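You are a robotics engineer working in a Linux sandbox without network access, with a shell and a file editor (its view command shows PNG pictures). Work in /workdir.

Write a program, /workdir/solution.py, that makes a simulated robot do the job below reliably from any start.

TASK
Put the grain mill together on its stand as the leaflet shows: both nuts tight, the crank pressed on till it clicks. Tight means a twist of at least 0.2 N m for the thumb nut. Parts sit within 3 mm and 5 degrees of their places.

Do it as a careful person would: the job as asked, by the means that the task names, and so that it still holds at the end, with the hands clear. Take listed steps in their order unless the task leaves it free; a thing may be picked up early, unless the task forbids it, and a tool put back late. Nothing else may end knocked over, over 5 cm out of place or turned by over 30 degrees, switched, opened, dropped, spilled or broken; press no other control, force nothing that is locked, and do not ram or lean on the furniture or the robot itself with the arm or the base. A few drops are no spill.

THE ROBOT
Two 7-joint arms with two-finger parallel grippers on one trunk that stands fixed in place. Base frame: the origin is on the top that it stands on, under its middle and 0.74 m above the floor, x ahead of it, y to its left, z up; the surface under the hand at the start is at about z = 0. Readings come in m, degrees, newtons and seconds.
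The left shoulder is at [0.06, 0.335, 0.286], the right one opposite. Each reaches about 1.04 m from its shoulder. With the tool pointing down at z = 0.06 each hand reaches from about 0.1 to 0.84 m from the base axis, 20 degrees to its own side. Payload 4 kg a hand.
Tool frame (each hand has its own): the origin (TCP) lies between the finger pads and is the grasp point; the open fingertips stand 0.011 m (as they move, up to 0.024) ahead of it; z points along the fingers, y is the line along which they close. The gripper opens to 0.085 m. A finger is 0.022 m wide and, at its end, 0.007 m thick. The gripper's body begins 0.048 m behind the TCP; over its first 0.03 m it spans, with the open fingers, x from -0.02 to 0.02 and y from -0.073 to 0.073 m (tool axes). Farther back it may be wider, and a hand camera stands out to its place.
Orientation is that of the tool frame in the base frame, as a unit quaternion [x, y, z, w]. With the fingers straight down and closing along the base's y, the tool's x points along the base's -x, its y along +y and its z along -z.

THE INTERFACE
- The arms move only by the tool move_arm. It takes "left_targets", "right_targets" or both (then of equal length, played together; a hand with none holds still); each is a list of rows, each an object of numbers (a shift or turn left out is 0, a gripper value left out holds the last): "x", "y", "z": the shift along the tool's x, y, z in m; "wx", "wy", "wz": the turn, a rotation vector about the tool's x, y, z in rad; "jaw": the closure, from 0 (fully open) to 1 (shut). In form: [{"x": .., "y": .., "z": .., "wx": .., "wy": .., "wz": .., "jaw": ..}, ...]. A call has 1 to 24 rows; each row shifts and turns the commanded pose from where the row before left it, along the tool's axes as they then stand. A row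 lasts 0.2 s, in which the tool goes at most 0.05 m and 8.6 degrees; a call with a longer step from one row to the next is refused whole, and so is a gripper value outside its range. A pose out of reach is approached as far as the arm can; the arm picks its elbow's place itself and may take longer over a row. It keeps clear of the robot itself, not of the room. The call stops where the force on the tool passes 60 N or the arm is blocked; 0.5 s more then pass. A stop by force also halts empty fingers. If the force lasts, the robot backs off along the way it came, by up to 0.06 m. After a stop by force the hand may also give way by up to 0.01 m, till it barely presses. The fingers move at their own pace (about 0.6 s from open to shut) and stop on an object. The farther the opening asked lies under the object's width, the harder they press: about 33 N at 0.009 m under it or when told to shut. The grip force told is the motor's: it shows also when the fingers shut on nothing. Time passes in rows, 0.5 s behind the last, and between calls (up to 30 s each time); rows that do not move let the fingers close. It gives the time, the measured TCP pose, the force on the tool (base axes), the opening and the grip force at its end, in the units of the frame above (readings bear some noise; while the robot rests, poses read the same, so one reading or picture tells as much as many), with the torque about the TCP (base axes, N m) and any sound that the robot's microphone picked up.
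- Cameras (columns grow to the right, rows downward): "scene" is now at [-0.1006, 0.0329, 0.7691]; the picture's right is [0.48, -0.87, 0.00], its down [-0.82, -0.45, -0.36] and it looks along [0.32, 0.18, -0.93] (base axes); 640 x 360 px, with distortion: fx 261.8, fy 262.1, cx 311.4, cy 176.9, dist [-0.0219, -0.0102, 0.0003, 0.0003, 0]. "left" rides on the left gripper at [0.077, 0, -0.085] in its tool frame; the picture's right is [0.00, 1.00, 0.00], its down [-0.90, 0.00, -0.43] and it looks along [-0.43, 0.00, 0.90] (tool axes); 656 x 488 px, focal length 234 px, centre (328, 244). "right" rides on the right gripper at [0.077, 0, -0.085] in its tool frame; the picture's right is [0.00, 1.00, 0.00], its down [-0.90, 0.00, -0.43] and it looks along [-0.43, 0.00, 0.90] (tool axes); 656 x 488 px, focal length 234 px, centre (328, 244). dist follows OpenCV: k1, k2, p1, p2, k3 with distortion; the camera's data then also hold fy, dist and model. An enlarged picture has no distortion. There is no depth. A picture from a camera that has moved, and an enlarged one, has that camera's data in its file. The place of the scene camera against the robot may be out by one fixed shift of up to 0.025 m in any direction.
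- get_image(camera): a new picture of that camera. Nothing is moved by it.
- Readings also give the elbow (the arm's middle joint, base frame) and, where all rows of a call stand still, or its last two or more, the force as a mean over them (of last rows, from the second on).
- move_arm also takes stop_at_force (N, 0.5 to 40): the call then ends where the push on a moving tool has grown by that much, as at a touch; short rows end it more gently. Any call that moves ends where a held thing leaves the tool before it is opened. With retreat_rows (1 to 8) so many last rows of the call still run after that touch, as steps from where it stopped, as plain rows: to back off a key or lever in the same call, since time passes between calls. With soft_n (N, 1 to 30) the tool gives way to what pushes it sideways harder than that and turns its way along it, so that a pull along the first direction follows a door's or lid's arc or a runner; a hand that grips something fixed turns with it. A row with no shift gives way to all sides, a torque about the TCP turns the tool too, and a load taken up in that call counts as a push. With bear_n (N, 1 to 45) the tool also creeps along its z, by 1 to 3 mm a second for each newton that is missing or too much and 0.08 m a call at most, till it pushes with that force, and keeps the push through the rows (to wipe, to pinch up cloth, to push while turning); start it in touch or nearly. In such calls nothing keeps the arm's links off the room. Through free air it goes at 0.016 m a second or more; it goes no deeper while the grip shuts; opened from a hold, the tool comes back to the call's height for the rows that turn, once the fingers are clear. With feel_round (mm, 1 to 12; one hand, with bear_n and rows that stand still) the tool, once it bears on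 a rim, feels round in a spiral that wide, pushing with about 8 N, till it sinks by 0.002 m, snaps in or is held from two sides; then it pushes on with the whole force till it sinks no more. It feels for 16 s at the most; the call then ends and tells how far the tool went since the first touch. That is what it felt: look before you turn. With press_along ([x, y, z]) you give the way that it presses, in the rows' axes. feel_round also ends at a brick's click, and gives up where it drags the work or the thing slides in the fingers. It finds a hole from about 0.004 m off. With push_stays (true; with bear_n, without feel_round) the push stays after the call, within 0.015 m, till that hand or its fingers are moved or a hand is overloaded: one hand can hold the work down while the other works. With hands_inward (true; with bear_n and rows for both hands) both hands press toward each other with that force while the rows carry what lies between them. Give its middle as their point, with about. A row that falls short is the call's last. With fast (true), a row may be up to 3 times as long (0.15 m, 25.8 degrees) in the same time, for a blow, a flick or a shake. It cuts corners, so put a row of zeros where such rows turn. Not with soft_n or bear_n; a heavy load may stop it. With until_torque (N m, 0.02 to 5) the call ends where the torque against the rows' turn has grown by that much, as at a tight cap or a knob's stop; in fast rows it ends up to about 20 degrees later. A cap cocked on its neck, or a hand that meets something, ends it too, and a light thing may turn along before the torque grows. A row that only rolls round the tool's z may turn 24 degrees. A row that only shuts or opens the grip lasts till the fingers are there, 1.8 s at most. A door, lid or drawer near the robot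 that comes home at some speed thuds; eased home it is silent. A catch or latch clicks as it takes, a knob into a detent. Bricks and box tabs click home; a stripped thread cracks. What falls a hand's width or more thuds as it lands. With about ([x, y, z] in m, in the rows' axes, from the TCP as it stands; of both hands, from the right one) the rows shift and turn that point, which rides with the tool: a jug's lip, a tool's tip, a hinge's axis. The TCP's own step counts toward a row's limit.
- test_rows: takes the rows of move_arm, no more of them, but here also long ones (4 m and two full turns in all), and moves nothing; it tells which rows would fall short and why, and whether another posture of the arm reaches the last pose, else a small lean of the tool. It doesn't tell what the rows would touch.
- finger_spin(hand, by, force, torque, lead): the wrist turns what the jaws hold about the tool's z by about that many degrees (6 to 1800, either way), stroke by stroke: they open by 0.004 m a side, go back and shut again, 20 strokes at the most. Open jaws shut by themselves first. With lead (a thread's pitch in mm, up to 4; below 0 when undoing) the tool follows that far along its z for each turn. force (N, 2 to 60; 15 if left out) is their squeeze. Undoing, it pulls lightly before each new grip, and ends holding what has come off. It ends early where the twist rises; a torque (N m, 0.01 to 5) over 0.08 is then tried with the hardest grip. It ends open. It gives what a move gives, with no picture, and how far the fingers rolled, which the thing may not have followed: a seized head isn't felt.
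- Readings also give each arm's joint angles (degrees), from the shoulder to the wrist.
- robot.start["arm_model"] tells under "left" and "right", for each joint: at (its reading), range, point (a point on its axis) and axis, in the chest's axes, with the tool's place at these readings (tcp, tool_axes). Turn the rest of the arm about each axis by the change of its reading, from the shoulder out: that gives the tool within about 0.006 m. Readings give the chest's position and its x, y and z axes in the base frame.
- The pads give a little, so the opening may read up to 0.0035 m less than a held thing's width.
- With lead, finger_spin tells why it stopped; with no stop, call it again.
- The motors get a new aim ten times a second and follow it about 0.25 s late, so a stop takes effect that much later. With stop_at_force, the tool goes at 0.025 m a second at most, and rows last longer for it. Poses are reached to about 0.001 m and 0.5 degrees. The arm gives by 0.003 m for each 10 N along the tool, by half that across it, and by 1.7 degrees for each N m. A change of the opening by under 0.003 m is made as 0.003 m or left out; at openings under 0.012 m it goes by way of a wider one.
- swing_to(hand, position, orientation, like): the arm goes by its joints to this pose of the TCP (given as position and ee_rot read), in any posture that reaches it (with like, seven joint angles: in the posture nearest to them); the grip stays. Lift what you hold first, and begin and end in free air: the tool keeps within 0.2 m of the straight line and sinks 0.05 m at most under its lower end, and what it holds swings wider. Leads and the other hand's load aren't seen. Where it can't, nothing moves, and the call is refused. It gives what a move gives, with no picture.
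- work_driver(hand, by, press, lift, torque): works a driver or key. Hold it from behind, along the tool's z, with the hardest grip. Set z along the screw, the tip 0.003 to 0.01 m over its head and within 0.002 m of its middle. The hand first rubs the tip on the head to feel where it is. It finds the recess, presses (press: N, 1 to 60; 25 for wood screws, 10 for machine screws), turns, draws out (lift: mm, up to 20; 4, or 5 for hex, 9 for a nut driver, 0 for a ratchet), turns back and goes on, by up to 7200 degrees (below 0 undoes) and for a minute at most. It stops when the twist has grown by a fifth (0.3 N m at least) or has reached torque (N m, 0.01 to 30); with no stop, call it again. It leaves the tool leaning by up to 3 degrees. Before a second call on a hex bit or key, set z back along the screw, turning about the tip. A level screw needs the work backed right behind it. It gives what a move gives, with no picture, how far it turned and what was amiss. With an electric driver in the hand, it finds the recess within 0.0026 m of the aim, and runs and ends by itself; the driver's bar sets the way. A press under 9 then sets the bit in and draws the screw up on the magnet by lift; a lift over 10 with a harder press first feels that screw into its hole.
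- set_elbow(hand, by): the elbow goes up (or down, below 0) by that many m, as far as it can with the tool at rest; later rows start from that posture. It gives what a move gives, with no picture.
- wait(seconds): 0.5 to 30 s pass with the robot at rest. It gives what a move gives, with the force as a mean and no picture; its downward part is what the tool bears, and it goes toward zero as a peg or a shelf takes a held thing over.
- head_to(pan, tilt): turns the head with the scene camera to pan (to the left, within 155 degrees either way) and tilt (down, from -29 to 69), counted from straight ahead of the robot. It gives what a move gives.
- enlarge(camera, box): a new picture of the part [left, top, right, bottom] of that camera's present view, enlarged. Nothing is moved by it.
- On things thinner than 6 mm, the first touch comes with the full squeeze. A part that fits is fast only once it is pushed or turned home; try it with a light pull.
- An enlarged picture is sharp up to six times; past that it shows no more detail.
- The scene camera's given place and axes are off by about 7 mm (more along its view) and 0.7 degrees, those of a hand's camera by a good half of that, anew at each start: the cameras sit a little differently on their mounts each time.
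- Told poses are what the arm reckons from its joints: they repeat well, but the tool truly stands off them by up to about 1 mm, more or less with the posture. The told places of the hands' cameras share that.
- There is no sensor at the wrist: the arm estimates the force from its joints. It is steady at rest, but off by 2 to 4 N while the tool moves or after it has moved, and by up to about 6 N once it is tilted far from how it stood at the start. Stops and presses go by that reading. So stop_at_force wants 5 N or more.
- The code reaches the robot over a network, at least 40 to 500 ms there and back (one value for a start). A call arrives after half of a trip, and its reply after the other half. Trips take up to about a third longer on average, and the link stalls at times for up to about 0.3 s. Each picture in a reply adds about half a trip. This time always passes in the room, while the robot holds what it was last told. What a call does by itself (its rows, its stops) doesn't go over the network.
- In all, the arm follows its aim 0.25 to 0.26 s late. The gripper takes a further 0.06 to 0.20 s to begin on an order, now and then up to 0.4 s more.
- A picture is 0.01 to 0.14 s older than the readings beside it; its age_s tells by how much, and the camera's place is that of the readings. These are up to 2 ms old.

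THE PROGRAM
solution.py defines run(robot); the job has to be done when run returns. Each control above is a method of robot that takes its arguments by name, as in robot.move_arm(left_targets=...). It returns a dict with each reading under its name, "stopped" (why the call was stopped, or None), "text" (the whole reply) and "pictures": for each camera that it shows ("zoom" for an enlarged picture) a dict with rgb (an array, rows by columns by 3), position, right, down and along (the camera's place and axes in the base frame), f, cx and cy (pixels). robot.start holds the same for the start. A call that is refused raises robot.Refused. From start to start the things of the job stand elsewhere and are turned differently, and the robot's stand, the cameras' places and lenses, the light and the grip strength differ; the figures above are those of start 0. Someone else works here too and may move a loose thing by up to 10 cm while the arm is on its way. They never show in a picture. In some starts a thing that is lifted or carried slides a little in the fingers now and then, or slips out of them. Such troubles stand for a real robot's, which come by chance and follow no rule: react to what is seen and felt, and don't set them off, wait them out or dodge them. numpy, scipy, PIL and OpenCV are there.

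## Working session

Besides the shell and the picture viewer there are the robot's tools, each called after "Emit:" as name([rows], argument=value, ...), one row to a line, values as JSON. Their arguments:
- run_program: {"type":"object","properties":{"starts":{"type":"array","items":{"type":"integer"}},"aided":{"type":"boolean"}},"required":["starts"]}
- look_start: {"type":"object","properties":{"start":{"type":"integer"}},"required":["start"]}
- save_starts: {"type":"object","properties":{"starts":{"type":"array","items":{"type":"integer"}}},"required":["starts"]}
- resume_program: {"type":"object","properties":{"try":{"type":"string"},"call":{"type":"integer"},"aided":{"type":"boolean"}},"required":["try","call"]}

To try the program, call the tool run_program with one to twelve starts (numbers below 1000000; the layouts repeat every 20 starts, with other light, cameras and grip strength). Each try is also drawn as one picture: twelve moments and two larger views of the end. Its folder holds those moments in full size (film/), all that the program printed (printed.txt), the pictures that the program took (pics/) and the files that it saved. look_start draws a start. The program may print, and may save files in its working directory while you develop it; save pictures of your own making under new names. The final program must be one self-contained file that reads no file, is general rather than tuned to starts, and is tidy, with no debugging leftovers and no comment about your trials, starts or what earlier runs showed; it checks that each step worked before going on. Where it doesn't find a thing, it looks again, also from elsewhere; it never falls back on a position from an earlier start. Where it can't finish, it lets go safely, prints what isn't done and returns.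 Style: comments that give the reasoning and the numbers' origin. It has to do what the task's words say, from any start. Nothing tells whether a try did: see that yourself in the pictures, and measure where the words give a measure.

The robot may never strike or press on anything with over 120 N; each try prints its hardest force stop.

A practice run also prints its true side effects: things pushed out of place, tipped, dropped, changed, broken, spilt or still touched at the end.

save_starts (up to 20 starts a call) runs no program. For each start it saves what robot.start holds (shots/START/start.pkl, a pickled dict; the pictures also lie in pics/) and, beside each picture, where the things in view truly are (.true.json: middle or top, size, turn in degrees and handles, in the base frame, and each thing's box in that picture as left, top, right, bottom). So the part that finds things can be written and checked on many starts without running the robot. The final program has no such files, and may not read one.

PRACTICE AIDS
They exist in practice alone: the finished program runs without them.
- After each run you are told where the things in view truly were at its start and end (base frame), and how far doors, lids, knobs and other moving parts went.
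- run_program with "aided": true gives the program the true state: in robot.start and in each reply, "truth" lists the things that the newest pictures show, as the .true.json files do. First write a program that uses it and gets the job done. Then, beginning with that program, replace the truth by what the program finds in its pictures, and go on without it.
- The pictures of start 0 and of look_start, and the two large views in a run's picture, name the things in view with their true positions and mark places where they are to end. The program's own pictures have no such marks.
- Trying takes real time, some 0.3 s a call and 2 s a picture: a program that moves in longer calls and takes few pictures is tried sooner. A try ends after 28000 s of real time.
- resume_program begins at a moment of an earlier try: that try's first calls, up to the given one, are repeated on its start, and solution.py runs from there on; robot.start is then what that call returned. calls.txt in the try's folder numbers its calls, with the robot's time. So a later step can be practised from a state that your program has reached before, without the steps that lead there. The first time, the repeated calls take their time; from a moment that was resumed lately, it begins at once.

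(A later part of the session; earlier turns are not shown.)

```bash
cd /workdir; cat src/45_find.py src/40_mill.py; cat dev/hook.py
```

```text
# ----------------------------------------------------------------------------------------------
# Finding things on the bench
# ----------------------------------------------------------------------------------------------

def likeness(view, shape, T, others=()):
    """The share of a shape's visible surface that shows its paints; each paint counts alike."""
    box = view.project(apply(T, shape.hull))
    pixels = np.stack(np.meshgrid(*np.linspace(box.min(0), box.max(0), 28).T), axis=-1).reshape(-1, 2)
    way = view.rays(pixels)
    far = shape.hits(apply(inv(T), view.eye), way @ T[:3, :3])
    seen = np.isfinite(far.min(0)) & view.holds(pixels)
    seen[seen] = in_sight(view.eye + way[seen] * far.min(0)[seen, None], view.eye, list(others) + view.covers)
    paints = np.array([str(s.paint) for s in shape.solids])[far.argmin(0)]
    shares = [view.sample(pixels[seen & (paints == p)], view.paint(p)).mean()
              for p in PAINTS if np.count_nonzero(seen & (paints == p)) > 3]
    return float(np.mean(shares)) if shares else 0.0


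def showing(view, shape, T, others=()):
    """The share of a shape that a view can show."""
    points = apply(T, shape.hull[::max(1, len(shape.hull) // 24)])
    within = view.holds(view.project(points), 2) & (apply(inv(view.T), points)[:, 2] > 0.02)
    return float(np.mean(within & in_sight(points + 0.5 * MM * UP, view.eye, list(others) + view.covers)))


def painted_from_above(views, paint, z):
    """Where a paint lies at a height, as the views agree; those from straight above count most."""
    total, weights = 0, 1e-4
    for v in views:
        weight = v.from_above(v.steepness(), z, BENCH)
        total, weights = total + weight * v.from_above(v.paint(paint), z, BENCH), weights + weight
    return total / weights


class Rest:
    """One way in which a thing rests on the bench: its pose T there, after how many degrees of heading
    it looks the same again (0 if it is round), and the holds that it offers."""

    def __init__(self, shape, holds=(), period=0, T=np.eye(4)):
        self.shape, self.holds, self.period, self.T = shape, holds, period, T
        self.poses = [turn("z", h) @ shift(*-apply(T, shape.middle)[:2]) @ T for h in range(0, period or 1, 6)]
        paints = sorted({s.paint for s in shape.solids if s.paint})
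        self.patches = {p: Shape(*[s for s in shape.solids if s.paint == p]) for p in paints}

    def alike(self, T):
        """The poses that look the same as T."""
        return [T @ inv(self.T) @ turn("z", h) @ self.T for h in range(0, 360, self.period or 10)]

    def at(self, spot):
        """Its poses at a spot, turned every way."""
        return [shift(*spot) @ turn("z", h) @ self.poses[0] for h in range(0, 360, 15)]

    def stencil(self, patch, T):
        """A paint's footprint, less a band round it that should be free of that paint."""
        reach = np.ceil((np.linalg.norm(self.shape.size) / 2 + 16 * MM) / BENCH.step) * BENCH.step
        places = Grid((-reach, -reach), (reach, reach), BENCH.step).places
        inside = np.isfinite(heights(patch, T, places))
        gap = ndimage.distance_transform_edt(~ndimage.binary_fill_holes(inside)) * BENCH.step
        band = (gap > 6 * MM) & (gap < 14 * MM)
        return (inside / inside.sum() - 0.8 * band / band.sum()).astype(np.float32)

    def hints(self, views, near, taken, count, level):
        """The poses on a level at which the paints fit best, outside of the (place, radius) spots that
        are taken. Of two that fit alike, the one closer to `near` comes first."""
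        z, extent = level
        maps = {p: painted_from_above(views, p, z + 0.8 * apply(self.poses[0], patch.hull)[:, 2].max()) for p, patch in self.patches.items()}
        merit, which = np.zeros(BENCH.shape), np.zeros(BENCH.shape, int)
        for i, T in enumerate(self.poses):
            fits = np.mean([np.sqrt(np.maximum(cv2.filter2D(maps[p], -1, self.stencil(patch, T)), 0)) for p, patch in self.patches.items()], axis=0)
            which[fits > merit], merit = i, np.maximum(merit, fits)
        if extent is None:
            # A thing on the bench has bench round it; a drawing on a leaflet has none.
            around = int((self.shape.size.max() + 50 * MM) / BENCH.step)
            extent = cv2.blur(painted_from_above(views, "bench", 0), (around, around)) > 0.15
        places, found = BENCH.places, []
        for place, radius in taken:
            merit[np.linalg.norm(places - place[:2], axis=2) < radius] = 0
        merit = np.where(extent & (merit > 0.35), merit / (1 + (np.linalg.norm(places - near[:2], axis=2) / 0.6) ** 2), 0)
        while len(found) < count and merit.max() > 0:
            cell = np.unravel_index(merit.argmax(), merit.shape)
            found.append(shift(*places[cell], z) @ self.poses[which[cell]])
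            merit[np.linalg.norm(places - places[cell], axis=2) < max(15 * MM, 0.3 * self.shape.size.max())] = 0
        return found

    def judge(self, view, T, reach, others=(), spin=0):
        """Settle a pose on a view, from up to `reach` m and `spin` degrees off. Gives the pose and how
        well edges and paint agree, from 0 to 1."""
        level = shift(*apply(T, self.shape.middle))
        turns = np.arange(-spin, spin + 1, 2) if self.period else [0]
        T = max((slide(view, self.shape, level @ turn("z", a) @ inv(level) @ T, reach, others) for a in turns), key=lambda r: r[1])[0]
        level = shift(*apply(T, self.shape.middle))
        T, edges = fit([view], self.shape, T, (2 * MM, 2 * MM, 0, 0, 0, 2 if self.period else 0), 1.5 * MM, others, level)
        return T, edges * np.sqrt(likeness(view, self.shape, T, others))

    def best_views(self, views, T, others):
        merit = [showing(v, self.shape, T, others) for v in views]
        order = sorted(range(len(views)), key=lambda i: -merit[i] ** 3 * views[i].scale(T[:3, 3]) * unit(views[i].eye - T[:3, 3])[2] ** 2)
        return [views[i] for i in order[:3] if merit[i] > 0.6]

    def find(self, views, near, others=(), taken=(), count=8, level=(0.0, None)):
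        """(score, pose) for each likely place, the best first. level: the bench, or a height with the cells that have it."""
        found = []
        for T in self.hints(views, near, taken, count, level):
            judged = [self.judge(v, T, 10 * MM, others, spin=8) for v in self.best_views(views, T, others)]
            if judged:
                judged.sort(key=lambda r: -r[1])
                found.append((float(np.mean([score for _, score in judged[:2]])), judged[0][0]))
        found.sort(key=lambda r: -r[0])
        return [(score, T) for score, T in found
                if all(np.linalg.norm((apply(T, self.shape.middle) - place)[:2]) > radius for place, radius in taken)]


def footing(shape, T):
    """The place under a shape's middle, at the level of its lowest point."""
    return np.r_[apply(T, shape.middle)[:2], apply(T, shape.hull)[:, 2].min()]


def work_out(views, shape, turns, place, others):
    """How a shape lies whose footing is near a place, in one of the turns (to within about 8 degrees).
    Gives the pose and how well edges and paint agree."""
    tried = []
    for R in turns:
        T = shift(*place - footing(shape, R)) @ R
        slid = [slide(v, shape, T, 15 * MM, others, grain=min(shape.size.max() / 40, 1.2 * MM)) for v in views]
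        tried.append((sum(score for _, score in slid), pose(R[:3, :3], np.median([P[:3, 3] for P, _ in slid], axis=0))))
    found = []
    for _, T in sorted(tried, key=lambda t: -t[0])[:12]:
        for reach in (3 * MM, MM):
            T, edges = fit(views, shape, T, (3 * MM, 3 * MM, 4 * MM, 8, 8, 4), reach, others, shift(*apply(T, shape.middle)))
        found.append((T, edges * np.sqrt(np.mean([likeness(v, shape, T, others) for v in views]))))
    return max(found, key=lambda f: f[1])


# ----------------------------------------------------------------------------------------------
# The mill. Sizes (mm) are measured on its parts; each has its origin in the middle of its underside.
# ----------------------------------------------------------------------------------------------

PLATE, DECK, DECK_FRONT = 10.0, 74.0, -44.6     # the stand's origin is under the spindle, x to its back
POST_Y, POST_TOP, SPINDLE_TOP = 52.0, 185.0, 202.0


def circle(radius, x, y, z):
    return Lathe([(radius, 0), (radius + 0.01, 0)], at=(x, y, z + 0.01), rims=[0], walls=False)


POSTS = [Lathe([(0, DECK), (3, DECK), (3, POST_TOP - 1), (2, POST_TOP), (0, POST_TOP)], at=(0, y, 0), rims=[3])
         for y in (-POST_Y, POST_Y)]
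STAND = Shape(
    Block((-117.6, -71.7, 0), (51.6, 71.7, PLATE), "walnut", lambda x, y, z: z > 9),
    Block((DECK_FRONT, -61.6, 64), (44.6, 61.6, DECK), "walnut", lambda x, y, z: z > 73 or x < -44 and abs(y) > 61 and z > 65),
    *[Block((DECK_FRONT, 32.3 * s, PLATE), (44.6, 61.6 * s, 64), "walnut", lambda x, y, z: x < -44 and 11 < z < 63) for s in (-1, 1)],
    Lathe([(30.35, DECK), (34.9, DECK), (34.9, 80), (32.15, 80), (30.35, 78.1)], rims=[2, 3, 4], walls=False),
    Lathe([(8.05, 66), (12.1, 66), (12.1, DECK + 0.8), (8.05, DECK + 0.8)], rims=[2, 3], walls=False),
    *[circle(4, x, y, 12.7) for x in (-62, -103.8) for y in (-59.8, 59.8)],
    *POSTS)
BIN = Shape(    # 80 x 60 x 46 with 4 mm walls; its rounded edges show 0.4 mm inside of that
    Block((-39.6, -29.6, 0), (39.6, 29.6, 4), "teak", lambda x, y, z: z < 1),
    *[Block((-39.6, 26.2 * s, 0), (39.6, 29.6 * s, 45.7), "teak", lambda x, y, z: z > 45 and x == 0 or abs(y) > 29 and 1 < z < 45) for s in (-1, 1)],
    *[Block((36.2 * s, -29.6, 0), (39.6 * s, 29.6, 45.7), "teak", lambda x, y, z: z > 45 and y == 0) for s in (-1, 1)],
    Lathe([(0, 0), (6, 0), (7.9, 2), (7.9, 20), (0, 20)], "brass", at=(-59.6, 0, 29), along="x", rims=[2]), rough=0.55)
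BUSH = Shape(Lathe([(5.3, 0), (6.9, 0), (8, 1.1), (8, 7.6), (12.05, 7.6), (12.05, 17.2), (6.6, 17.2), (5.3, 16.1)], "white"), rough=0.2)
SPINDLE = Shape(Lathe([(0, 0), (3.9, 0), (5, 1.1), (5, 16), (8.85, 16), (8.85, 21), (5, 21), (5, 132.6), (3.6, 134), (0, 134)], "tin"))
HOLDER = Shape(Block((-30, -30, 0), (30, 30, 5), "teak"), Block((-23.8, -23.8, 5), (23.8, 23.8, 30), "teak", lambda x, y, z: z > 6))
SPACER = Shape(Lathe([(6.65, 0), (9.95, 0), (9.95, 8.8), (6.65, 8.8), (5.4, 7.7), (5.4, 1.1)], "red"), rough=0.2)
CONE = Shape(Lathe([(5.7, 0), (17, 0), (10.4, 26), (5.7, 26)], "iron"), rough=0.45)
HOUSING = Shape(Lathe([(20.95, 0), (29.9, 0), (29.9, 38), (27.15, 38), (25.9, 36.8), (25.9, 26), (20.95, 26)], "green"))
RING_BURR = Shape(Lathe([(18.6, 0), (25.4, 0), (25.4, 22.6), (24.2, 24), (21, 24), (18.6, 21.2)], "iron", rims=[1, 2, 3, 4, 5]))
HOPPER = Shape(Lathe([(26, 0), (29.7, 0), (29.7, 15), (44, 37.3), (44, 45.2), (41.2, 45.2), (41.2, 37.2), (26, 15)], "tin"))
BRIDGE = Shape(Block((-64, -13, 0), (64, 13, 10), "green"), circle(8.4, 0, 0, 10), *[circle(3.65, x, 0, 10) for x in (-POST_Y, POST_Y)])
NUT = Shape(Lathe([(3.3, 0), (5.8, 0), (5.8, 4.5), (12.8, 4.5), (12.8, 13), (12, 14), (3.3, 14)], "brass", rims=[0, 1, 3, 5, 6]), rough=0.35)
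SETTING_RING = Shape(Lathe([(6.4, 0), (15.85, 0), (15.85, 9.7), (6.4, 9.7)], "iron"), rough=0.35)
CRANK = Shape(
    Lathe([(0, 14), (5.4, 14), (5.4, 1.3), (6.7, 0), (11, 0), (11, 17.5), (0, 17.5)], "tin"),
    Block((8, -6.9, 0.2), (81.4, 6.9, 4.6), "tin"),
    Lathe([(0, 4.7), (7, 4.7), (12, 16), (12, 32), (6.9, 37), (0, 37)], "red", at=(72, 0, 0), rims=[4]))




# ======== development logging (not part of the solution) ========
import pickle, time, zlib, resource
np.set_printoptions(precision=1, suppress=True, linewidth=200)
_LOG = open('dev.txt', 'w'); _N = [0]; _CLOCK = [0.0]; _CALLS = [0]; _IN = []; _W = [0]; _Q = [0]; _TRUTH = [[]]; _LAST = [None, None]; _SURVEY = []
def _say(*a):
    print(f'[{_CALLS[0]:3d} {_CLOCK[0]:4.0f}]', *a, file=_LOG, flush=True)
def _d(A, B):
    return f'{(B[:3,3]-A[:3,3])/MM} {np.degrees(log_rot(B[:3,:3]@A[:3,:3].T))}'
_vinit = View.__init__
def _vi(s, picture, *a, **k):
    _vinit(s, picture, *a, **k); s.meta = {k: v for k, v in picture.items() if k != 'rgb'}; s.call = len(_SURVEY)
View.__init__ = _vi
def _nm(s): return next((k for k, v in globals().items() if v is s and k.isupper()), None)
def _dump(tag, view, shape, T0, T, others, **kw):
    _N[0] += 1
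    pickle.dump(dict(tag=tag, pic=view.meta, call=view.call, camT=view.T, bench=view.bench, shape=_nm(shape), T0=T0, T=T, others=[(_nm(s), P) for s, P in others if _nm(s)],
                     tool=view.covers[0][1] if view.covers else None, opening=_W[0], truth=_TRUTH[0], **kw), open(f'v{_N[0]:03d}.pkl', 'wb'))
    return f'v{_N[0]:03d}'
def _wrap(cls, name, before=None, after=None):
    f = getattr(cls, name, None)
    if f is None: return
    def g(self, *a, **k):
        _IN.append(name)
        try:
            if before: before(self, *a, **k)
            r = f(self, *a, **k)
            if after: after(self, r, *a, **k)
            return r
        except Mishap as e:
            if not getattr(e, 'said', 0): e.said = 1; _say('MISHAP in', '/'.join(_IN[1:]), e)
            raise
        finally: _IN.pop()
    setattr(cls, name, g)
_NAMES = {'flour bin': BIN, 'bush': BUSH, 'spindle': SPINDLE, 'spacer': SPACER, 'cone burr': CONE, 'burr housing': HOUSING, 'ring burr': RING_BURR, 'hopper': HOPPER,
          'bridge': BRIDGE, 'setting ring': SETTING_RING, 'thumb nut': NUT, 'crank': CRANK}
def _true(shape, T):
    m = apply(T, shape.middle)
    c = [t for t in _TRUTH[0] if _NAMES.get(t['name']) is shape]
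    if not c: return ''
    t = min(c, key=lambda t: np.linalg.norm(m - t['centre']))
    return f" err {(m - t['centre']) / MM} lean {lean(T):.1f}/{t['tilt']}"
_fit = fit
def fit(views, shape, T, freedom, reach, others=(), frame=None):
    r = _fit(views, shape, T, freedom, reach, others, frame)
    if _IN and not {'identify', 'survey', 'examine'} & set(_IN) and _IN[-1] != 'judge':
        if _IN[-1] == 'sight_spindle':
            if _LAST[0] is None or r[1] > _LAST[0][0][1]: _LAST[0] = (r, views[0], T, others, frame)
        else: _say('   fit', _IN[-1][:11], _d(T, r[0]), f'{r[1]:.2f}', _dump(_IN[-1], views[0], shape, T, r[0], others, score=r[1], freedom=freedom, reach=reach, frame=frame), _true(shape, r[0]))
    return r
def _sighted(job, r, *a):
    (T, score), view, T0, others, frame = _LAST[0]; _LAST[0] = None
    _say('   spindle top', r / MM, f'{score:.2f}', _dump('sight_spindle', view, SPINDLE, frame, T, others, score=score), _true(SPINDLE, T))
_wrap(Job, 'sight_spindle', None, _sighted)
def _judged(self, r, view, T, reach, others=(), spin=0):
    if not {'identify', 'survey', 'search'} & set(_IN):
        _say('   judge', _d(T, r[0]), f'{r[1]:.2f}', _dump('judge', view, self.shape, T, r[0], others, score=r[1], reach=reach), _true(self.shape, r[0]))
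_wrap(Rest, 'judge', None, _judged)
def _read(self, r, reply):
    _CLOCK[0] = reply.get('clock', _CLOCK[0]); _W[0] = self.opening
    if reply.get('stopped') or reply.get('heard') or 'strokes' in reply:
        _say('   stop:', str(reply.get('stopped'))[:70].replace('stopped in ', '').replace('the force on the tool changed', 'TOUCH'), '| F', self.force, 'z %.1f' % (self.T[2, 3] / MM),
             {k[-20:]: v for k, v in reply.items() if not k.startswith(('left', 'right', 'chest', 'head', 'pictures', 'text', 'clock', 'stopped', 'arm_model', 'truth'))})
_wrap(Arm, 'read', None, _read)
for _n in ('spot', 'note_grasp', 'in_hand', 'sight_stand', 'sight_posts', 'set_down', 'put_on', 'slide_in', 'tighten', 'click_on', 'push_home', 'inspect', 'line_up', 'thread', 'check_grip'):
    _wrap(Job, _n)
_wrap(Job, 'gauge', None, lambda s, r, arm: _say('   gauge', r, 'base %.2f' % arm.grasp.agreement, _true(arm.grasp.part.shape, arm.T @ arm.grasp.T)))
def _ri(q): return q.rests.index(q.rest) if q.rest in q.rests else len(q.rests) - 1
def _mounting(job, p):
    _say('==', p, 'MB', resource.getrusage(resource.RUSAGE_SELF).ru_maxrss // 1024); b = job.bench
    st = dict(job.robot.start); st['pictures'] = {n: dict(st['pictures'][n], rgb=np.zeros((488, 656, 3), np.uint8)) for n in ('left', 'right')}
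    state = dict(start=st, arms=[(a.camera, a.offset, a.white, a.aim) for a in job.arms], stand=b.stand, relief=b.relief.astype(np.float16), calls=_CALLS[0],
                 parts=[(q.T, _ri(q), q.mounted) for q in b.parts + [b.holder]])
    open(f'state{_CALLS[0]}.bin', 'wb').write(zlib.compress(pickle.dumps(state)))
_wrap(Job, 'mount', _mounting)
_RESUME = None
_mount0 = Job.mount
def _mount1(job, p):
    _mount0(job, p)
    if p.name == 'setting ring':
        for n in ('left thumb nut', 'right thumb nut'): _say(' RECHECK', job.spin(job.bench.part(n), 4000))
Job.mount = _mount1
_mount, _survey = Job.mount, Job.survey
def _mount2(job, p):
    if not (_RESUME and p.mounted): return _mount(job, p)
def _survey2(job):
    if not _RESUME: return _survey(job)
    s, b = _RESUME, job.bench
    for a, (cam, off, w, aim) in zip(job.arms, s['arms']):
        a.camera, a.offset, a.white, a.aim = cam, off, w, aim; a.read(job.robot._r.start)
    b.stand, b.relief = s['stand'], s['relief'].astype(np.float32); _CALLS[0] = s['calls']
    for q, (T, r, m) in zip(b.parts + [b.holder], s['parts']): q.T, q.rest, q.mounted = T, q.rests[r], m
Job.mount, Job.survey = _mount2, _survey2
_enl = Arm.enlarged
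def _enl2(arm, box):
    v = _enl(arm, box); _SURVEY.append(dict(call=v.call, arm=arm.name, tool=arm.T, camT=v.T, opening=arm.opening, white=arm.white, stack=list(_IN), truth=_TRUTH[0]))
    pickle.dump(_SURVEY, open('views.pkl', 'wb')); return v
Arm.enlarged = _enl2
_wrap(Job, 'search', lambda s, p, *a, **k: _say(' search', p, p.last is not None and p.last / MM), lambda s, r, p: _say(' found', p, footing(p.shape, p.T) / MM, _true(p.shape, p.T)))
_wrap(Job, 'put_back', lambda s, arm: _say(' put back'))
_wrap(Job, 'take', None, lambda s, r, p, plan: _say(' taken, opening %.1f' % (plan.arm.opening / MM)))
_wrap(Job, 'carry', None, lambda s, r, arm, *a: _say(' carried, z %.0f' % ((arm.T @ arm.grasp.T)[2, 3] / MM), 'tool', arm.T[:3, 3] / MM))
_wrap(Job, 'lower', None, lambda s, r, arm, gates, seat: _say(' lowered to', ((arm.T @ arm.grasp.T)[:3, 3] - seat[:3, 3]) / MM) or _LAST.__setitem__(1, seat))
_wrap(Job, 'press', None, lambda s, r, arm, *a, **k: _say(' pressed', a[:1], k, ((arm.T @ arm.grasp.T)[:3, 3] - _LAST[1][:3, 3]) / MM if arm.grasp and 'thread' in _IN else arm.T[:3, 3] / MM, 'F', arm.force))
_wrap(Job, 'identify', None, lambda s, r, p, *a, **k: _say(' identify', p, p.T is not None and (apply(p.T, p.shape.middle) / MM, _ri(p)), p.T is not None and _true(p.shape, p.T)))
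_wrap(Job, 'examine', None, lambda s, r, p, place, turns: _say(' examined', p, place / MM, len(turns), '%.2f' % r[1], r[0] is not None and (footing(p.shape, r[0]) / MM, _true(p.shape, r[0])), 'views to', len(_SURVEY)))
_wrap(Job, 'spin', None, lambda s, r, p, most: _say(' spun', p, r))
_wrap(Job, 'tamp', None, lambda s, r, p, *a: _say(' tamped', p, '%.1f' % (r[1] / MM)))
_wrap(Job, 'set_aside', None, lambda s, r, p: r and _say(' set aside'))
_wrap(Bench, 'way_aside', None, lambda s, r, p: _say(' way aside', p, bool(r)))
_wrap(Job, 'survey', None, lambda s, r: _say('stand', s.bench.stand[:3, 3] / MM, '%.2f' % heading(s.bench.stand[:, 0]), [(a.camera[:3, 3] / MM, a.offset / MM) for a in s.arms]))
_wrap(Job, 'approach', None, lambda s, r, *a: _say(' approach', r[0].name, r[1][:3, 3] / MM))
_wrap(Bench, 'route', None, lambda s, r, p, *a: _say(' no route') if not r[0] else _say(' route', r[0].arm.name, 'tilt %.0f' % attitude(r[0].hold.T)[1], 'pick %.1f place %.1f' % (r[0].picks[0].cost, r[0].places[0].cost), 'via spot' if r[1] else ''))
_wrap(Arm, 'swing', None, lambda s, r, T, *a: r or _say('   no swing', s.name, T[:3, 3] / MM))
_wrap(Arm, 'reaches', None, lambda s, r, *T: r or _say('   no reach', s.name, T[-1][:3, 3] / MM, _Q[1][:300]))
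_Q.append('')
class _Counter:
    def __init__(s, r): s._r = r
    def __getattr__(s, n):
        f = getattr(s._r, n)
        if n == 'start' and _RESUME: return _RESUME['start']
        if n in ('start', 'Refused'): return f
        def g(**k):
            try: r = f(**k)
            except s._r.Refused as e:
                _say('   REFUSED', n, str(e)[:200]); raise
            if r.get('truth'): _TRUTH[0] = r['truth'] if isinstance(r['truth'], list) else r['truth']['things']
            _CALLS[0] += 1; _Q[0] = [r.get(h + '_joint angles') for h in ('left', 'right')]; _Q[1] = r['text']
            return r
        return g
_run = run
def run(robot):
    _run(_Counter(robot))
```

```bash
cd /workdir; cat src/30_view.py | sed -n 1,235p; cat dev/recal.py dev/st.py dev/t_survey.py dev/lg.sh dev/build.sh
```

```text
# ----------------------------------------------------------------------------------------------
# Pictures, and fitting a shape's edges to them
# ----------------------------------------------------------------------------------------------

TONE_STEP = np.float32(1e-4)      # images are kept as whole numbers to save memory


class View:
    """A picture without distortion, with its camera's pose T (x right, y down, z along the view) and
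    the colour that the bench has in it."""

    def __init__(self, picture, T, bench=None):
        self.T, self.bench = T, bench
        self.rgb = np.ascontiguousarray(picture["rgb"])
        self.f = float(picture["f"])
        self.centre = np.array([picture["cx"], picture["cy"]], float) - 0.5     # OpenCV counts from a pixel's middle
        self.size = np.array(self.rgb.shape[1::-1])
        self.covers = []        # (shape, pose) of what stands in the way: the hand's own fingers
        self.paints = {}
        # On a log scale an edge is as strong in the shade as in the light; the offset keeps the
        # grain of the darkest parts from growing with it.
        self.tone = np.uint16(cv2.GaussianBlur(np.log(self.rgb.astype(np.float32) + 25), (0, 0), 0.8) / TONE_STEP)

    @property
    def eye(self):
        return self.T[:3, 3]

    def pixels(self, in_camera):
        return self.centre + self.f * in_camera[..., :2] / np.maximum(in_camera[..., 2:], 1e-3)

    def project(self, points):
        return self.pixels(apply(inv(self.T), points))

    def rays(self, pixels):
        xy = (np.asarray(pixels, float) - self.centre) / self.f
        return unit(np.concatenate([xy, np.ones(xy.shape[:-1] + (1,))], axis=-1) @ self.T[:3, :3].T)

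    def on_level(self, pixels, z):
        way = self.rays(pixels)
        return self.eye + way * (z - self.eye[2]) / way[..., 2:]

    def scale(self, point):
        """Pixels per m at a point."""
        return self.f / max(apply(inv(self.T), point)[2], 0.02)

    def holds(self, pixels, margin=0):
        return np.all((pixels >= margin) & (pixels <= self.size - 1 - margin), axis=-1)

    @staticmethod
    def sample(pixels, image):
        xy = np.asarray(pixels, np.float32)
        out = cv2.remap(image, xy.reshape(-1, xy.shape[-2], 2), None, cv2.INTER_LINEAR, borderMode=cv2.BORDER_REPLICATE)
        return out.reshape(xy.shape[:-1] + (-1,)).astype(np.float32)

    def paint(self, name):
        """How well each pixel fits a paint, from 0 to 1. The bench's colour serves as the white balance."""
        if name not in self.paints:
            r, g, b = cv2.split(cv2.GaussianBlur(self.rgb.astype(np.float32), (0, 0), 1.0) * np.float32(BENCH_RGB / self.bench))
            total = r + g + b + 10
            hues = np.log(total / np.float32(BENCH_RGB.sum() + 10)), (r - b) / total, (2 * g - r - b) / total
            self.paints[name] = np.uint8(255 * np.prod([np.clip(np.minimum(h - low, high - h) / blur + 0.5, 0, 1)
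                                                        for h, (low, high), blur in zip(hues, PAINTS[name], (0.25, 0.04, 0.02))], axis=0))
        return self.paints[name] / np.float32(255)

    def steepness(self):
        """A weight for each pixel: 1 where it looks straight down, a half at 25 degrees off that."""
        coarse = np.stack(np.meshgrid(*[(np.arange(16) + 0.5) * n / 16 for n in self.size]), axis=-1)
        return cv2.resize(np.float32(np.maximum(-self.rays(coarse)[..., 2], 0) ** 7), self.rgb.shape[1::-1])

    def from_above(self, image, z, grid, outside=0.0):
        """An image of this view, redrawn on the grid as if all of it lay at the height z."""
        K = np.array([[self.f, 0, self.centre[0]], [0, self.f, self.centre[1]], [0, 0, 1]])
        H = K @ inv(self.T)[:3] @ np.array([[0, grid.step, grid.low[0]], [grid.step, 0, grid.low[1]], [0, 0, z], [0, 0, 1]])
        out = cv2.warpPerspective(image, H, grid.shape[::-1], flags=cv2.INTER_LINEAR | cv2.WARP_INVERSE_MAP, borderValue=outside)
        behind = H[2, 0] * np.arange(grid.shape[1]) + (H[2, 1] * np.arange(grid.shape[0]) + H[2, 2])[:, None] < 0.02
        out[behind] = outside
        return out


class Grid:
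    """Cells on the bench: rows along x, columns along y."""

    def __init__(self, low, high, step):
        self.low, self.step = np.array(low, float), step
        self.shape = tuple(int(n) for n in np.round((np.array(high) - low) / step) + 1)
        self.places = self.low + step * np.stack(np.indices(self.shape), axis=-1)

    def cells(self, points):
        at = np.clip(np.round((points[..., :2] - self.low) / self.step).astype(int), 0, np.array(self.shape) - 1)
        return at[..., 0], at[..., 1]


BENCH = Grid((-0.15, -1.0), (0.85, 1.0), 2 * MM)
BENCH_RGB = np.array([140.0, 118.0, 85.0])
# For each paint the range of: log brightness against the bench, (R - B) / sum and (2G - R - B) / sum.
PAINTS = {
    "bench": ((-1.0, 0.7), (0.11, 0.215), (0.012, 0.07)),
    "white": ((-0.25, 2.0), (-0.05, 0.09), (-0.03, 0.04)),
    "tin": ((-0.85, 1.0), (-0.06, 0.10), (-0.03, 0.04)),
    "iron": ((-4.0, -0.45), (-0.08, 0.16), (-0.02, 0.045)),
    "red": ((-1.4, 0.4), (0.18, 0.60), (-0.60, -0.12)),
    "green": ((-1.8, 0.3), (-0.20, 0.18), (0.12, 0.90)),
    "brass": ((-1.1, 0.8), (0.23, 0.60), (0.045, 0.22)),
    "teak": ((-1.5, 0.3), (0.18, 0.36), (-0.045, 0.025)),
    "walnut": ((-2.2, -0.35), (0.02, 0.26), (-0.12, -0.012)),
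}


class Trace:
    """The edges of a shape that show in a view, and the picture's edges across each of them."""

    def __init__(self, view, shape, T, reach, others=(), spacing=7.0):
        self.view = view
        step = spacing / view.scale(apply(T, shape.middle))
        local, ways = shape.edges(apply(inv(T), view.eye), step)
        points = apply(T, local)
        at = view.project(points)
        own = in_sight(points, view.eye, [(shape, T)])
        keep = own & view.holds(at, 3) & (apply(inv(view.T), points)[:, 2] > 0.02)
        keep[keep] = in_sight(points[keep], view.eye, list(others) + view.covers)
        self.keep, self.share = keep, keep.sum() / max(own.sum(), 1)
        self.local, self.at = local[keep], at[keep]
        along = unit(view.project(apply(T, self.local + 0.1 * MM * ways[keep])) - self.at)
        self.normal = np.column_stack([-along[:, 1], along[:, 0]])
        self.offsets = np.arange(-np.ceil(reach) - 1, np.ceil(reach) + 1.1)
        self.strength = np.zeros((len(self.at), len(self.offsets)))
        if len(self.at):
            # Three lines side by side average the grain away.
            across = self.at[:, None] + self.offsets[None, :, None] * self.normal[:, None]
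            half = 0.5 * self.normal[:, None]
            slope = sum(side * view.sample(across + k * along[:, None] + side * half, view.tone)
                        for k in (-1.5, 0, 1.5) for side in (-1, 1)) * TONE_STEP / 3
            self.strength = np.sqrt((slope ** 2).mean(axis=2))

    def match(self):
        """For each sample the nearest clear edge: its offset in pixels and a weight from 0 to 1."""
        s = self.strength
        if not len(s):
            return np.zeros(0), np.zeros(0)
        left, mid, right = s[:, :-2], s[:, 1:-1], s[:, 2:]
        offsets = self.offsets[1:-1]
        merit = np.where((mid >= left) & (mid > right), clarity(mid), 0) * np.exp(-(offsets / offsets[-1]) ** 2)
        rows, best = np.arange(len(s)), merit.argmax(axis=1)
        a, b, c = left[rows, best], mid[rows, best], right[rows, best]
        fine = np.clip(0.5 * (a - c) / np.minimum(a - 2 * b + c, -1e-9), -0.5, 0.5)
        return offsets[best] + fine, np.where(merit[rows, best] > 0, clarity(b), 0)


def clarity(strength):
    """0 for wood grain and noise (under about 0.015 a pixel on the log scale), 1 for a clear edge."""
    return strength ** 2 / (strength ** 2 + 0.035 ** 2)


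def fit(views, shape, T, freedom, reach, others=(), frame=None):
    """Move a shape so that its edges lie on those of the views.

    freedom: how far it may be off along and about the axes of `frame` (three shifts in m, three turns
    in degrees; 0 holds it). reach: how far the edges may lie off at first, in m.
    Gives the pose and the share of its edges that were found."""
    frame = T @ shift(*shape.middle) if frame is None else frame
    sigma = np.r_[freedom[:3], np.radians(freedom[3:])]
    free = np.flatnonzero(sigma)
    x, rest = np.zeros(len(free)), inv(frame) @ T

    def posed(x):
        v = np.zeros(6)
        v[free] = x * sigma[free]
        return frame @ twist(v) @ rest

    widest = max(2.0, reach * max(v.scale(apply(T, shape.middle)) for v in views))
    for pixels in np.geomspace(widest, 2.0, 2 + int(np.log2(widest / 2) * 1.5)):
        traces = [Trace(v, shape, posed(x), pixels, others) for v in views]
        found = [t.match() for t in traces]
        offset, weight = np.concatenate([f[0] for f in found]), np.concatenate([f[1] for f in found])
        if len(offset) < 8:
            return posed(x), 0.0

        def miss(x):
            P = posed(x)
            return np.concatenate([np.sum((t.view.project(apply(P, t.local)) - t.at) * t.normal, 1) for t in traces]) - offset

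        x, r = descend(miss, x, weight, max(pixels / 3, 0.7))
    return posed(x), float(np.mean(weight * np.exp(-(r / 1.3) ** 2)))


def descend(miss, x, weight, spread):
    """Least squares that lets go of misses beyond `spread` pixels; x has a prior of 0 with a sigma of 1.
    Neighbouring samples err together, so each counts as if it were good to 1.2 pixels only."""
    r = miss(x)
    J = np.column_stack([(miss(x + 1e-3 * e) - r) / 1e-3 for e in np.eye(len(x))] + [np.zeros((len(r), 0))])
    for _ in range(6):
        w = weight / (1 + (r / spread) ** 2) ** 2 / 1.2 ** 2
        step = np.linalg.solve(J.T @ (J * w[:, None]) + np.eye(len(x)), -J.T @ (w * r) - x)
        x, r = x + step, r + J @ step
    return x, r


def edge_maps(tone):
    """How clear an edge each pixel has, across each of eight directions."""
    gx, gy = cv2.Sobel(tone, cv2.CV_32F, 1, 0) / 8, cv2.Sobel(tone, cv2.CV_32F, 0, 1) / 8
    xx, xy, yy = (gx * gx).mean(2), (gx * gy).mean(2), (gy * gy).mean(2)
    maps = []
    for a in np.arange(8) * np.pi / 8:
        c, s = np.float32(np.cos(a)), np.float32(np.sin(a))
        across = np.maximum(c * c * xx + 2 * c * s * xy + s * s * yy, 0)
        maps.append(clarity(np.sqrt(across)) * (across / (xx + yy + 1e-9)) ** 3)
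    return maps


def slide(view, shape, T, reach, others=(), along=None, grain=0.4 * MM):
    """Search a reach (m) round a pose for the shift at which most edges agree. The shape keeps to the
    plane whose normal is `along` (level, if left out). It works on pixels of the size `grain`, or on
    coarser ones where the reach would be over 50 of them. Gives the pose and its agreement."""
    middle = apply(T, shape.middle)
    shrink = min(1.0, 1 / (max(grain, reach / 50) * view.scale(middle)))
    r = max(1, int(reach * view.scale(middle) * shrink))
    trace = Trace(view, shape, T, 0, others, spacing=4 / shrink)
    if len(trace.at) < 8:
        return T, 0.0
    low = np.maximum(trace.at.min(0) - (r + 2) / shrink, 0).astype(int)
    high = (trace.at.max(0) + (r + 3) / shrink).astype(int)
    small = cv2.resize(view.tone[low[1]:high[1], low[0]:high[0]] * TONE_STEP, None, fx=shrink, fy=shrink, interpolation=cv2.INTER_AREA)
    maps = np.pad(edge_maps(small), ((0, 0), (r + 1, r + 1), (r + 1, r + 1)), constant_values=0.05)
    ways = np.round(np.arctan2(trace.normal[:, 1], trace.normal[:, 0]) * 8 / np.pi).astype(int) % 8
    total = np.zeros((2 * r + 1, 2 * r + 1), np.float32)
    for (u, v), k in zip(np.round((trace.at - low + 0.5) * shrink + 0.5).astype(int), ways):
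        total += maps[k, v:v + 2 * r + 1, u:u + 2 * r + 1]
    total = cv2.GaussianBlur(total, (0, 0), 0.7) / len(ways)
    v, u = np.unravel_index(total.argmax(), total.shape)
    seen = apply(T, trace.local.mean(0))
    way = view.rays(view.project(seen) + np.array([u - r, v - r]) / shrink)
    normal = UP if along is None else along
    return shift(*(view.eye + way * ((seen - view.eye) @ normal) / (way @ normal) - seen)) @ T, float(total[v, u])


exec(open('/workdir/dev/dd.py').read())
class R: pass
def recal(run):
    st=state(run); r=R(); r.start=st['start']; L=pickle.load(open(f'/workdir/runs/{run}/views.pkl','rb')); Z=zooms(f'/workdir/runs/{run}')
    arms={n:Arm(r,n) for n in ('left','right')}; S={a:[] for a in arms.values()}; old={n:st['arms'][n=='right'] for n in arms}
    n0=sum(e['stack']==['survey'] for e in L)
    for i,e in enumerate(L[:n0]):
        a=arms[e['arm']]; v=View(loadpic(Z[i]),e['tool']@a.camera,old[e['arm']][2]); v.covers=[(fingers(e['opening']),e['tool'])]; S[a].append(v)
    stand=calibrate(S,st['stand'])
    def view(i):
        e=L[i]; a=arms[e['arm']]; tool=shift(*a.offset-(old[e['arm']][1] if i>=n0 else 0))@e['tool']
        v=View(loadpic(Z[i]),tool@a.camera,old[e['arm']][2]); v.covers=[(fingers(e['opening']),tool)]; v.tool=tool; v.e=e; return v
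    return arms,stand,view,L
if __name__=='__main__':
  for run in runs(*map(int,sys.argv[1:])):
    arms,stand,view,L=recal(run); old=state(run)['arms']
    print(run,(stand[:3,3]/MM).round(1),round(heading(stand[:,0]),2),[((a.offset/MM).round(1),((a.camera-o[0])[:3,3]/MM).round(1)) for a,o in zip(arms.values(),old)])
    pickle.dump(([(a.camera,a.offset) for a in arms.values()],stand),open(f'/tmp/cal_{run}.pkl','wb'))
exec(open('/workdir/dev/dd.py').read())
class R: pass
def bench_at(run,name):
    """The bench as the program knew it when it began on a part."""
    names=[p.name for p in mill_parts()]; st=state(run,names.index(name)); r=R(); r.start=st['start']
    arms=[Arm(r,n) for n in ('left','right')]; b=Bench(arms)
    for a,(cam,off,w,aim) in zip(arms,st['arms']): a.camera,a.offset,a.white,a.aim=cam,off,w,aim
    b.stand,b.relief=st['stand'],st['relief'].astype(np.float32)
    for q,(T,k,m) in zip(b.parts+[b.holder],st['parts']): q.T,q.rest,q.mounted=T,q.rests[k],m
    return b,b.part(name)
exec(open('/workdir/dev/recal.py').read().split("if __name__")[0])
import resource
def mb(): return resource.getrusage(resource.RUSAGE_SELF).ru_maxrss//1024
def world(run,verbose=True):
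    arms,stand,view,L=recal(run); job=Job.__new__(Job); job.arms=list(arms.values()); b=job.bench=Bench(job.arms); b.stand=stand
    ov=[view(i) for i in list(range(1,7))+list(range(8,14))]
    f=THE_STAND.find(ov,np.array([0.35,0]),count=3)
    for part in sorted(b.parts+[b.holder],key=lambda p:-p.shape.size.prod()):
        if part.name!='spindle': job.identify(part,ov,stand[:3,3],part.rests[1:3] if part.name=='crank' else part.rests[:1])
    m1=mb(); b.relief=map_relief(ov,b.things()+[(ROBOT,np.eye(4))])
    old=state(run)['parts']
    if verbose: print(run,'stand %.2f'%f[0][0],[None if p.T is None else round(apart(p.T,o[0])[0]/MM) for p,o in zip(b.parts,old)],m1,mb())
    return job
if __name__=='__main__':
  print(mb())
  for run in sys.argv[1:]:
    t=time.time(); job=world(run); b=job.bench; p=b.parts[3]; b.route(p,p.rests[0].alike(b.stand@p.seat)); print(mb(),time.time()-t)
#!/bin/bash
# lg.sh RUN from to
sed -n "/$2/,/$3/p" /workdir/runs/$1/dev.txt | cut -c1-160 | grep -v "fit in_hand\|identify\|carried\|sight_stand" | sed 's/ lean / /; s/-0\. /0 /g; s/ 0\. / 0 /g; s/  */ /g'
#!/bin/bash
cd /workdir; cat src/*.py $([ "$1" = clean ] || echo dev/hook.py) $2 > solution.py; python3 -m py_compile solution.py && rm -rf __pycache__
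```

```bash
cd /workdir; for s in 4 7 19; do echo "--- $s"; cat runs/019_start$s/printed.txt | head -30; done; grep -h -E "REFUSED|no reach|no swing|MISHAP" runs/019_start*/dev.txt | cut -c1-260 | head -70
```

```text
--- 4
Trying anew: the burr housing slipped out.
Trying anew: the burr housing has shifted in the fingers.
Trying anew: the hopper has shifted in the fingers.
Trying anew: the jaws closed to 0 mm on the right thumb nut.
Trying anew: the jaws closed to 0 mm on the right thumb nut.
Trying anew: no hand has room to take the crank.
Trying anew: no hand has room to take the crank.
Trying anew: no hand has room to take the crank.
Trying anew: no hand has room to take the crank.
Giving up: no hand has room to take the crank.
Not done: crank.
--- 7
Trying anew: the bin caught in its slot.
Trying anew: the bin caught in its slot.
Trying anew: the bin caught in its slot.
Trying anew: the bin caught in its slot.
Giving up: the bin caught in its slot.
Not done: flour bin, lower bush, spindle, spacer, cone burr, burr housing, ring burr, hopper, bridge, left thumb nut, right thumb nut, upper bush, setting ring, crank.
--- 19
Trying anew: the flour bin isn't in sight.
Trying anew: the flour bin isn't in sight.
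Trying anew: the flour bin isn't in sight.
Trying anew: the flour bin isn't in sight.
Giving up: the flour bin isn't in sight.
Not done: flour bin, lower bush, spindle, spacer, cone burr, burr housing, ring burr, hopper, bridge, left thumb nut, right thumb nut, upper bush, setting ring, crank.
[184  461]    REFUSED swing_to it found no way there; nothing moved
[185  466]    REFUSED swing_to it found no way there; nothing moved
[186  468]    REFUSED swing_to it found no way there; nothing moved
[186  468]    no swing right [ 93.4 126.8 286. ]
[186  468]    no swing right [ 93.4 126.8 286. ]
[186  468]    no swing right [ 93.4 126.8 286. ]
[186  468]    REFUSED swing_to it found no way there; nothing moved
[187  471]    REFUSED swing_to it found no way there; nothing moved
[188  473]    REFUSED swing_to it found no way there; nothing moved
[188  473]    no swing right [ 93.9 128.7 286. ]
[188  473]    no swing right [ 93.9 128.7 286. ]
[188  473]    no swing right [ 93.9 128.7 286. ]
[188  473]    REFUSED swing_to it found no way there; nothing moved
[188  473]    REFUSED swing_to it found no way there; nothing moved
[189  474]    REFUSED swing_to it found no way there; nothing moved
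[189  474]    no swing right [135.7 112.9 286. ]
[189  474]    no swing right [135.7 112.9 286. ]
[189  474]    no swing right [ 93.2 124.8 286. ]
[189  474] MISHAP in take the right arm doesn't get there
[392  798] MISHAP in take/spot the left thumb nut isn't where it was seen
[587 1452] MISHAP in take/check_grip the setting ring slipped out
[ 86  310] MISHAP in slide_in/check_grip the flour bin slipped out
[115  447] MISHAP in take the flour bin has moved
[148  492] MISHAP in slide_in the bin caught in its slot
[399  958] MISHAP in take/spot the ring burr isn't where it was seen
[638 1755]    no reach left [ 153.4 -247.4   33.7] left hand would fall short: row 1 (row 1: the arm would meet the other arm; short by 0.229 m and 0.0 degrees; another posture of the arm reaches the last pose)
[697 1838] MISHAP in put_on/thread/carry/check_grip the setting ring slipped out
[ 73  302] MISHAP in take/spot the flour bin isn't where it was seen
[276  699]    no reach right [183.5 270.2  36.7] right hand would fall short: row 1 (row 1: the arm would meet the other arm; short by 0.217 m and 0.0 degrees; another posture of the arm reaches the last pose)
[257  561]    no reach right [368.5 150.1 123.3] right hand would fall short: row 5, 6, 7, 8 (row 5: joint 6, 7 at its end (1 is at the shoulder); short by 0.038 m and 21.0 degrees; another posture of the arm reaches the last pose)
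[258  561]    no reach right [368.5 150.1 123.3] right hand would fall short: row 4, 5, 6, 7, 8 (row 4: joint 6, 7 at its end (1 is at the shoulder); short by 0.02 m and 12.0 degrees; another posture of the arm reaches the last pose)
[ 45  167]    no swing right [ 356.9 -350.7  290. ]
[ 55  217]    no swing left [ 356.9 -350.7  290. ]
[ 55  217]    no swing left [ 327.2 -282.7  290. ]
[ 58  231]    no swing left [ 356.9 -350.7  290. ]
[ 58  231]    no swing left [ 327.2 -282.7  290. ]
[ 61  240]    no swing left [ 356.9 -350.7  290. ]
[ 61  240]    no swing left [ 327.2 -282.7  290. ]
[162  672] MISHAP in search the flour bin isn't in sight
[259 1046] MISHAP in search the flour bin isn't in sight
[356 1426] MISHAP in search the flour bin isn't in sight
[453 1802] MISHAP in search the flour bin isn't in sight
[550 2179] MISHAP in search the flour bin isn't in sight
[296  605] MISHAP in put_on/thread/carry/check_grip the burr housing slipped out
[337  698] MISHAP in put_on/thread/line_up the burr housing has shifted in the fingers
[447  882] MISHAP in put_on/thread/line_up the hopper has shifted in the fingers
[597 1241] MISHAP in take the jaws closed to 0 mm on the right thumb nut
[618 1319]    no reach right [ 74.  220.8  29. ] right hand would fall short: row 1 (row 1: the arm would meet the other arm; short by 0.213 m and 0.0 degrees; another posture of the arm reaches the last pose)
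[631 1343] MISHAP in take the jaws closed to 0 mm on the right thumb nut
[724 1739]    no reach left [ 129.1 -226.2   33.7] left hand would fall short: row 1 (row 1: the arm would meet the other arm; short by 0.249 m and 0.0 degrees; another posture of the arm reaches the last pose)
[726 1743]    no reach left [ 129.1 -226.2   33.7] left hand would fall short: row 1 (row 1: the arm would meet the other arm; short by 0.246 m and 0.0 degrees; another posture of the arm reaches the last pose)
[819 1868] MISHAP in  no hand has room to take the crank
[235  534]    REFUSED swing_to it found no way there; nothing moved
[253  572]    REFUSED swing_to it found no way there; nothing moved
[254  573]    REFUSED swing_to it found no way there; nothing moved
[255  575]    REFUSED swing_to it found no way there; nothing moved
[255  575]    no swing right [106.3 180.7 296.3]
[255  575]    no swing right [106.3 180.7 296.3]
[255  575]    no swing right [106.3 180.7 296.3]
[255  575]    REFUSED swing_to it found no way there; nothing moved
[256  576]    REFUSED swing_to it found no way there; nothing moved
[257  578]    REFUSED swing_to it found no way there; nothing moved
[257  578]    no swing right [106.  183.4 296.3]
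[257  578]    no swing right [106.  183.4 296.3]
[257  578]    no swing right [106.  183.4 296.3]
[257  578]    REFUSED swing_to it found no way there; nothing moved
[257  578]    REFUSED swing_to it found no way there; nothing moved
[258  579]    REFUSED swing_to it found no way there; nothing moved
[258  579]    no swing right [118.1 181.1 297. ]
[258  579]    no swing right [118.1 181.1 297. ]
```

```bash
cd /workdir; cat /tmp/t1.py; echo ------; cat /tmp/t3.py; echo -----; cat dev/dd.py dev/dumps.py; ls runs | tail -25 | tr '\n' ' '; df -h /workdir | tail -1
```

```text
exec(open('/workdir/dev/recal.py').read().split("if __name__")[0])
for run in sys.argv[1:]:
    st=state(run); r=R(); r.start=st['start']; L=pickle.load(open(f'/workdir/runs/{run}/views.pkl','rb')); Z=zooms(f'/workdir/runs/{run}')
    arms={n:Arm(r,n) for n in ('left','right')}; old={n:st['arms'][n=='right'] for n in arms}
    V=[]
    for i,e in enumerate(L[:14]):
        if i in (0,7): continue
        a=arms[e['arm']]; v=View(loadpic(Z[i]),e['tool']@a.camera,old[e['arm']][2]); v.covers=[(fingers(e['opening']),e['tool'])]; V.append(v)
    print(run,'hints',[((T[:2,3]/MM).round(),round(heading(T[:,0]))) for T in THE_STAND.hints(V,np.array([0.35,0]),(),3,(0.0,None))])
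    print([(round(s,2),(T[:2,3]/MM).round(),round(heading(T[:,0]),1)) for s,T in THE_STAND.find(V,np.array([0.35,0]),count=3)])
------
exec(open('/workdir/dev/st.py').read())
b,p=bench_at('019_start4','crank'); print(p.T[:3,3],apply(p.T,(72,0,20)*np.array(MM)),p.rests.index(p.rest))
here=b.terrain(p.T[:3,3],p)
for h in p.rest.holds:
    T=p.T@inv(p.rest.T)@h.T; pts=hand_points(h.width,h.width+2*GAP); at=apply(T,pts); bad=at[at[:,2]<=here.levels[0][here.grid.cells(at)]]
    print(np.round(attitude(h.T)),h.width,here.clearance([T],pts),len(bad),(bad.min(0)/MM).round() if len(bad) else '',(bad.max(0)/MM).round() if len(bad) else '')
H=b.skyline(); im=np.uint8(np.clip(H/0.25,0,1)**0.5*255)[100:450,300:700]; cv2.imwrite('/tmp/m.png',cv2.resize(im[::-1,::-1],None,fx=1.5,fy=1.5))
for run,name in (('019_start6','burr housing'),('019_start11','spacer'),('019_start4','right thumb nut'),('019_start6','upper bush')):
    b,p=bench_at(run,name); pl,_=b.route(p,p.rests[0].alike(b.stand@p.seat)); print(run,name,pl.arm.name,np.round(attitude(pl.hold.T)))
    for s in pl.picks[:5]:
        q,_=pl.arm.chain.follow(s.posture[None],s.T[None]); T,P,_=pl.arm.chain.forward(q); T2,P2,_=pl.arm.chain.forward(s.posture)
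        print('   %.1f'%s.cost,(s.T[:3,3]/MM).round(),np.round(attitude(s.T)),'low el/wr',(P[0,[3,5]]/MM).round().tolist(),'high',(P2[0,[3,5]]/MM).round().tolist())
-----
exec(open('/workdir/dev/dumps.py').read().split("if __name__")[0])
import zlib
def state(run,k=0): return pickle.loads(zlib.decompress(open(sorted(glob.glob(f'/workdir/runs/{run}/state*.bin'),key=lambda f:int(f.split('state')[-1][:-4]))[k],'rb').read()))
def dumps(runs,tags,names=None):
    for run in runs:
        V=pickle.load(open(f'/workdir/runs/{run}/views.pkl','rb')); st=state(run); last=None
        for f in sorted(glob.glob(f'/workdir/runs/{run}/v[0-9]*.pkl')):
            d=pickle.load(open(f,'rb'))
            if d['tag'] not in tags or names and d['shape'] not in names or d['call']==last: continue
            last=d['call']; d=load(f,None); d['arm']=V[d['call']]['arm']; d['stack']=V[d['call']]['stack']; d['offset']=st['arms'][d['arm']=='right'][1]
            d['key']=run.split('start')[1]+d['arm'][0].upper(); d['id']=d['key']+f[-7:-4]; d['run']=run
            yield d
def runs(*n): return sorted(os.path.basename(r) for k in n for r in glob.glob(f'/workdir/runs/{k:03d}_start*'))
exec(open('/workdir/dev/dv.py').read())
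def zooms(r): return sorted(glob.glob(r+'/pics/*_zoom.png'),key=lambda f:int(os.path.basename(f).split('_')[0]))
def load(run,n):
    d=pickle.load(open(glob.glob(f'/workdir/runs/{run}*/v{int(n):03d}.pkl')[0] if n is not None else run,'rb'))
    pic=dict(d['pic']); pic['rgb']=cv2.imdecode(pic['rgb'],1) if 'rgb' in pic else np.array(Image.open(zooms(os.path.dirname(run))[d['call']]).convert('RGB'))
    v=View(pic,None,d['bench']); v.T=d['camT']
    if d['tool'] is not None: v.covers=[(fingers(d['opening']),d['tool'])]
    d['view']=v; d['name']=d['shape']
    d['shape']=globals()[d['shape']] if d['shape'] else (LOADED_HOLDER.shape if d['tag']=='judge' else Shape(*POSTS))
    d['others']=[(globals()[s],T) for s,T in d['others']]
    return d
def draw(d,plain=False):
    v=d['view']; im=(255*(v.rgb/255.)**0.7).astype(np.uint8)
    if not plain:
        tr=Trace(v,d['shape'],d['T'],2,d['others'],spacing=9); o,w=tr.match()
        for p,oo,ww in zip(tr.at,o,w):
            cv2.circle(im,tuple(np.round(p*4).astype(int)),7,(0,255,0) if abs(oo)<1.3 and ww>0.3 else (255,0,255),-1,cv2.LINE_AA,2)
    return im
if __name__=='__main__':
    ims=[];L=[];run=None
    for a in sys.argv[1:]:
        if '_' in a: run=a+'/' if False else a; continue
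        d=pickle.load(open(f'/workdir/runs/{run}/v{int(a.rstrip("p")):03d}.pkl','rb')); d=load(f'/workdir/runs/{run}/v{int(a.rstrip("p")):03d}.pkl',None)
        ims.append(draw(d,a.endswith('p'))); L.append(f"{run[-7:]} {a} {d['tag']} {d['score']:.2f}")
    n=len(ims); grid(ims,min(n,3 if n<=6 else 4),cell=(440,330) if n<=6 else (340,253),rot=False,labels=L)
016_start4 016_start5 016_start6 017_start0 017_start1 017_start3 017_start5 018_start10 018_start2 018_start4 018_start5 018_start6 018_start7 018_start8 018_start9 019_start11 019_start12 019_start13 019_start14 019_start15 019_start19 019_start4 019_start6 019_start7 019_start9 /dev/vda        252G  4.1G   78G   5% /
```

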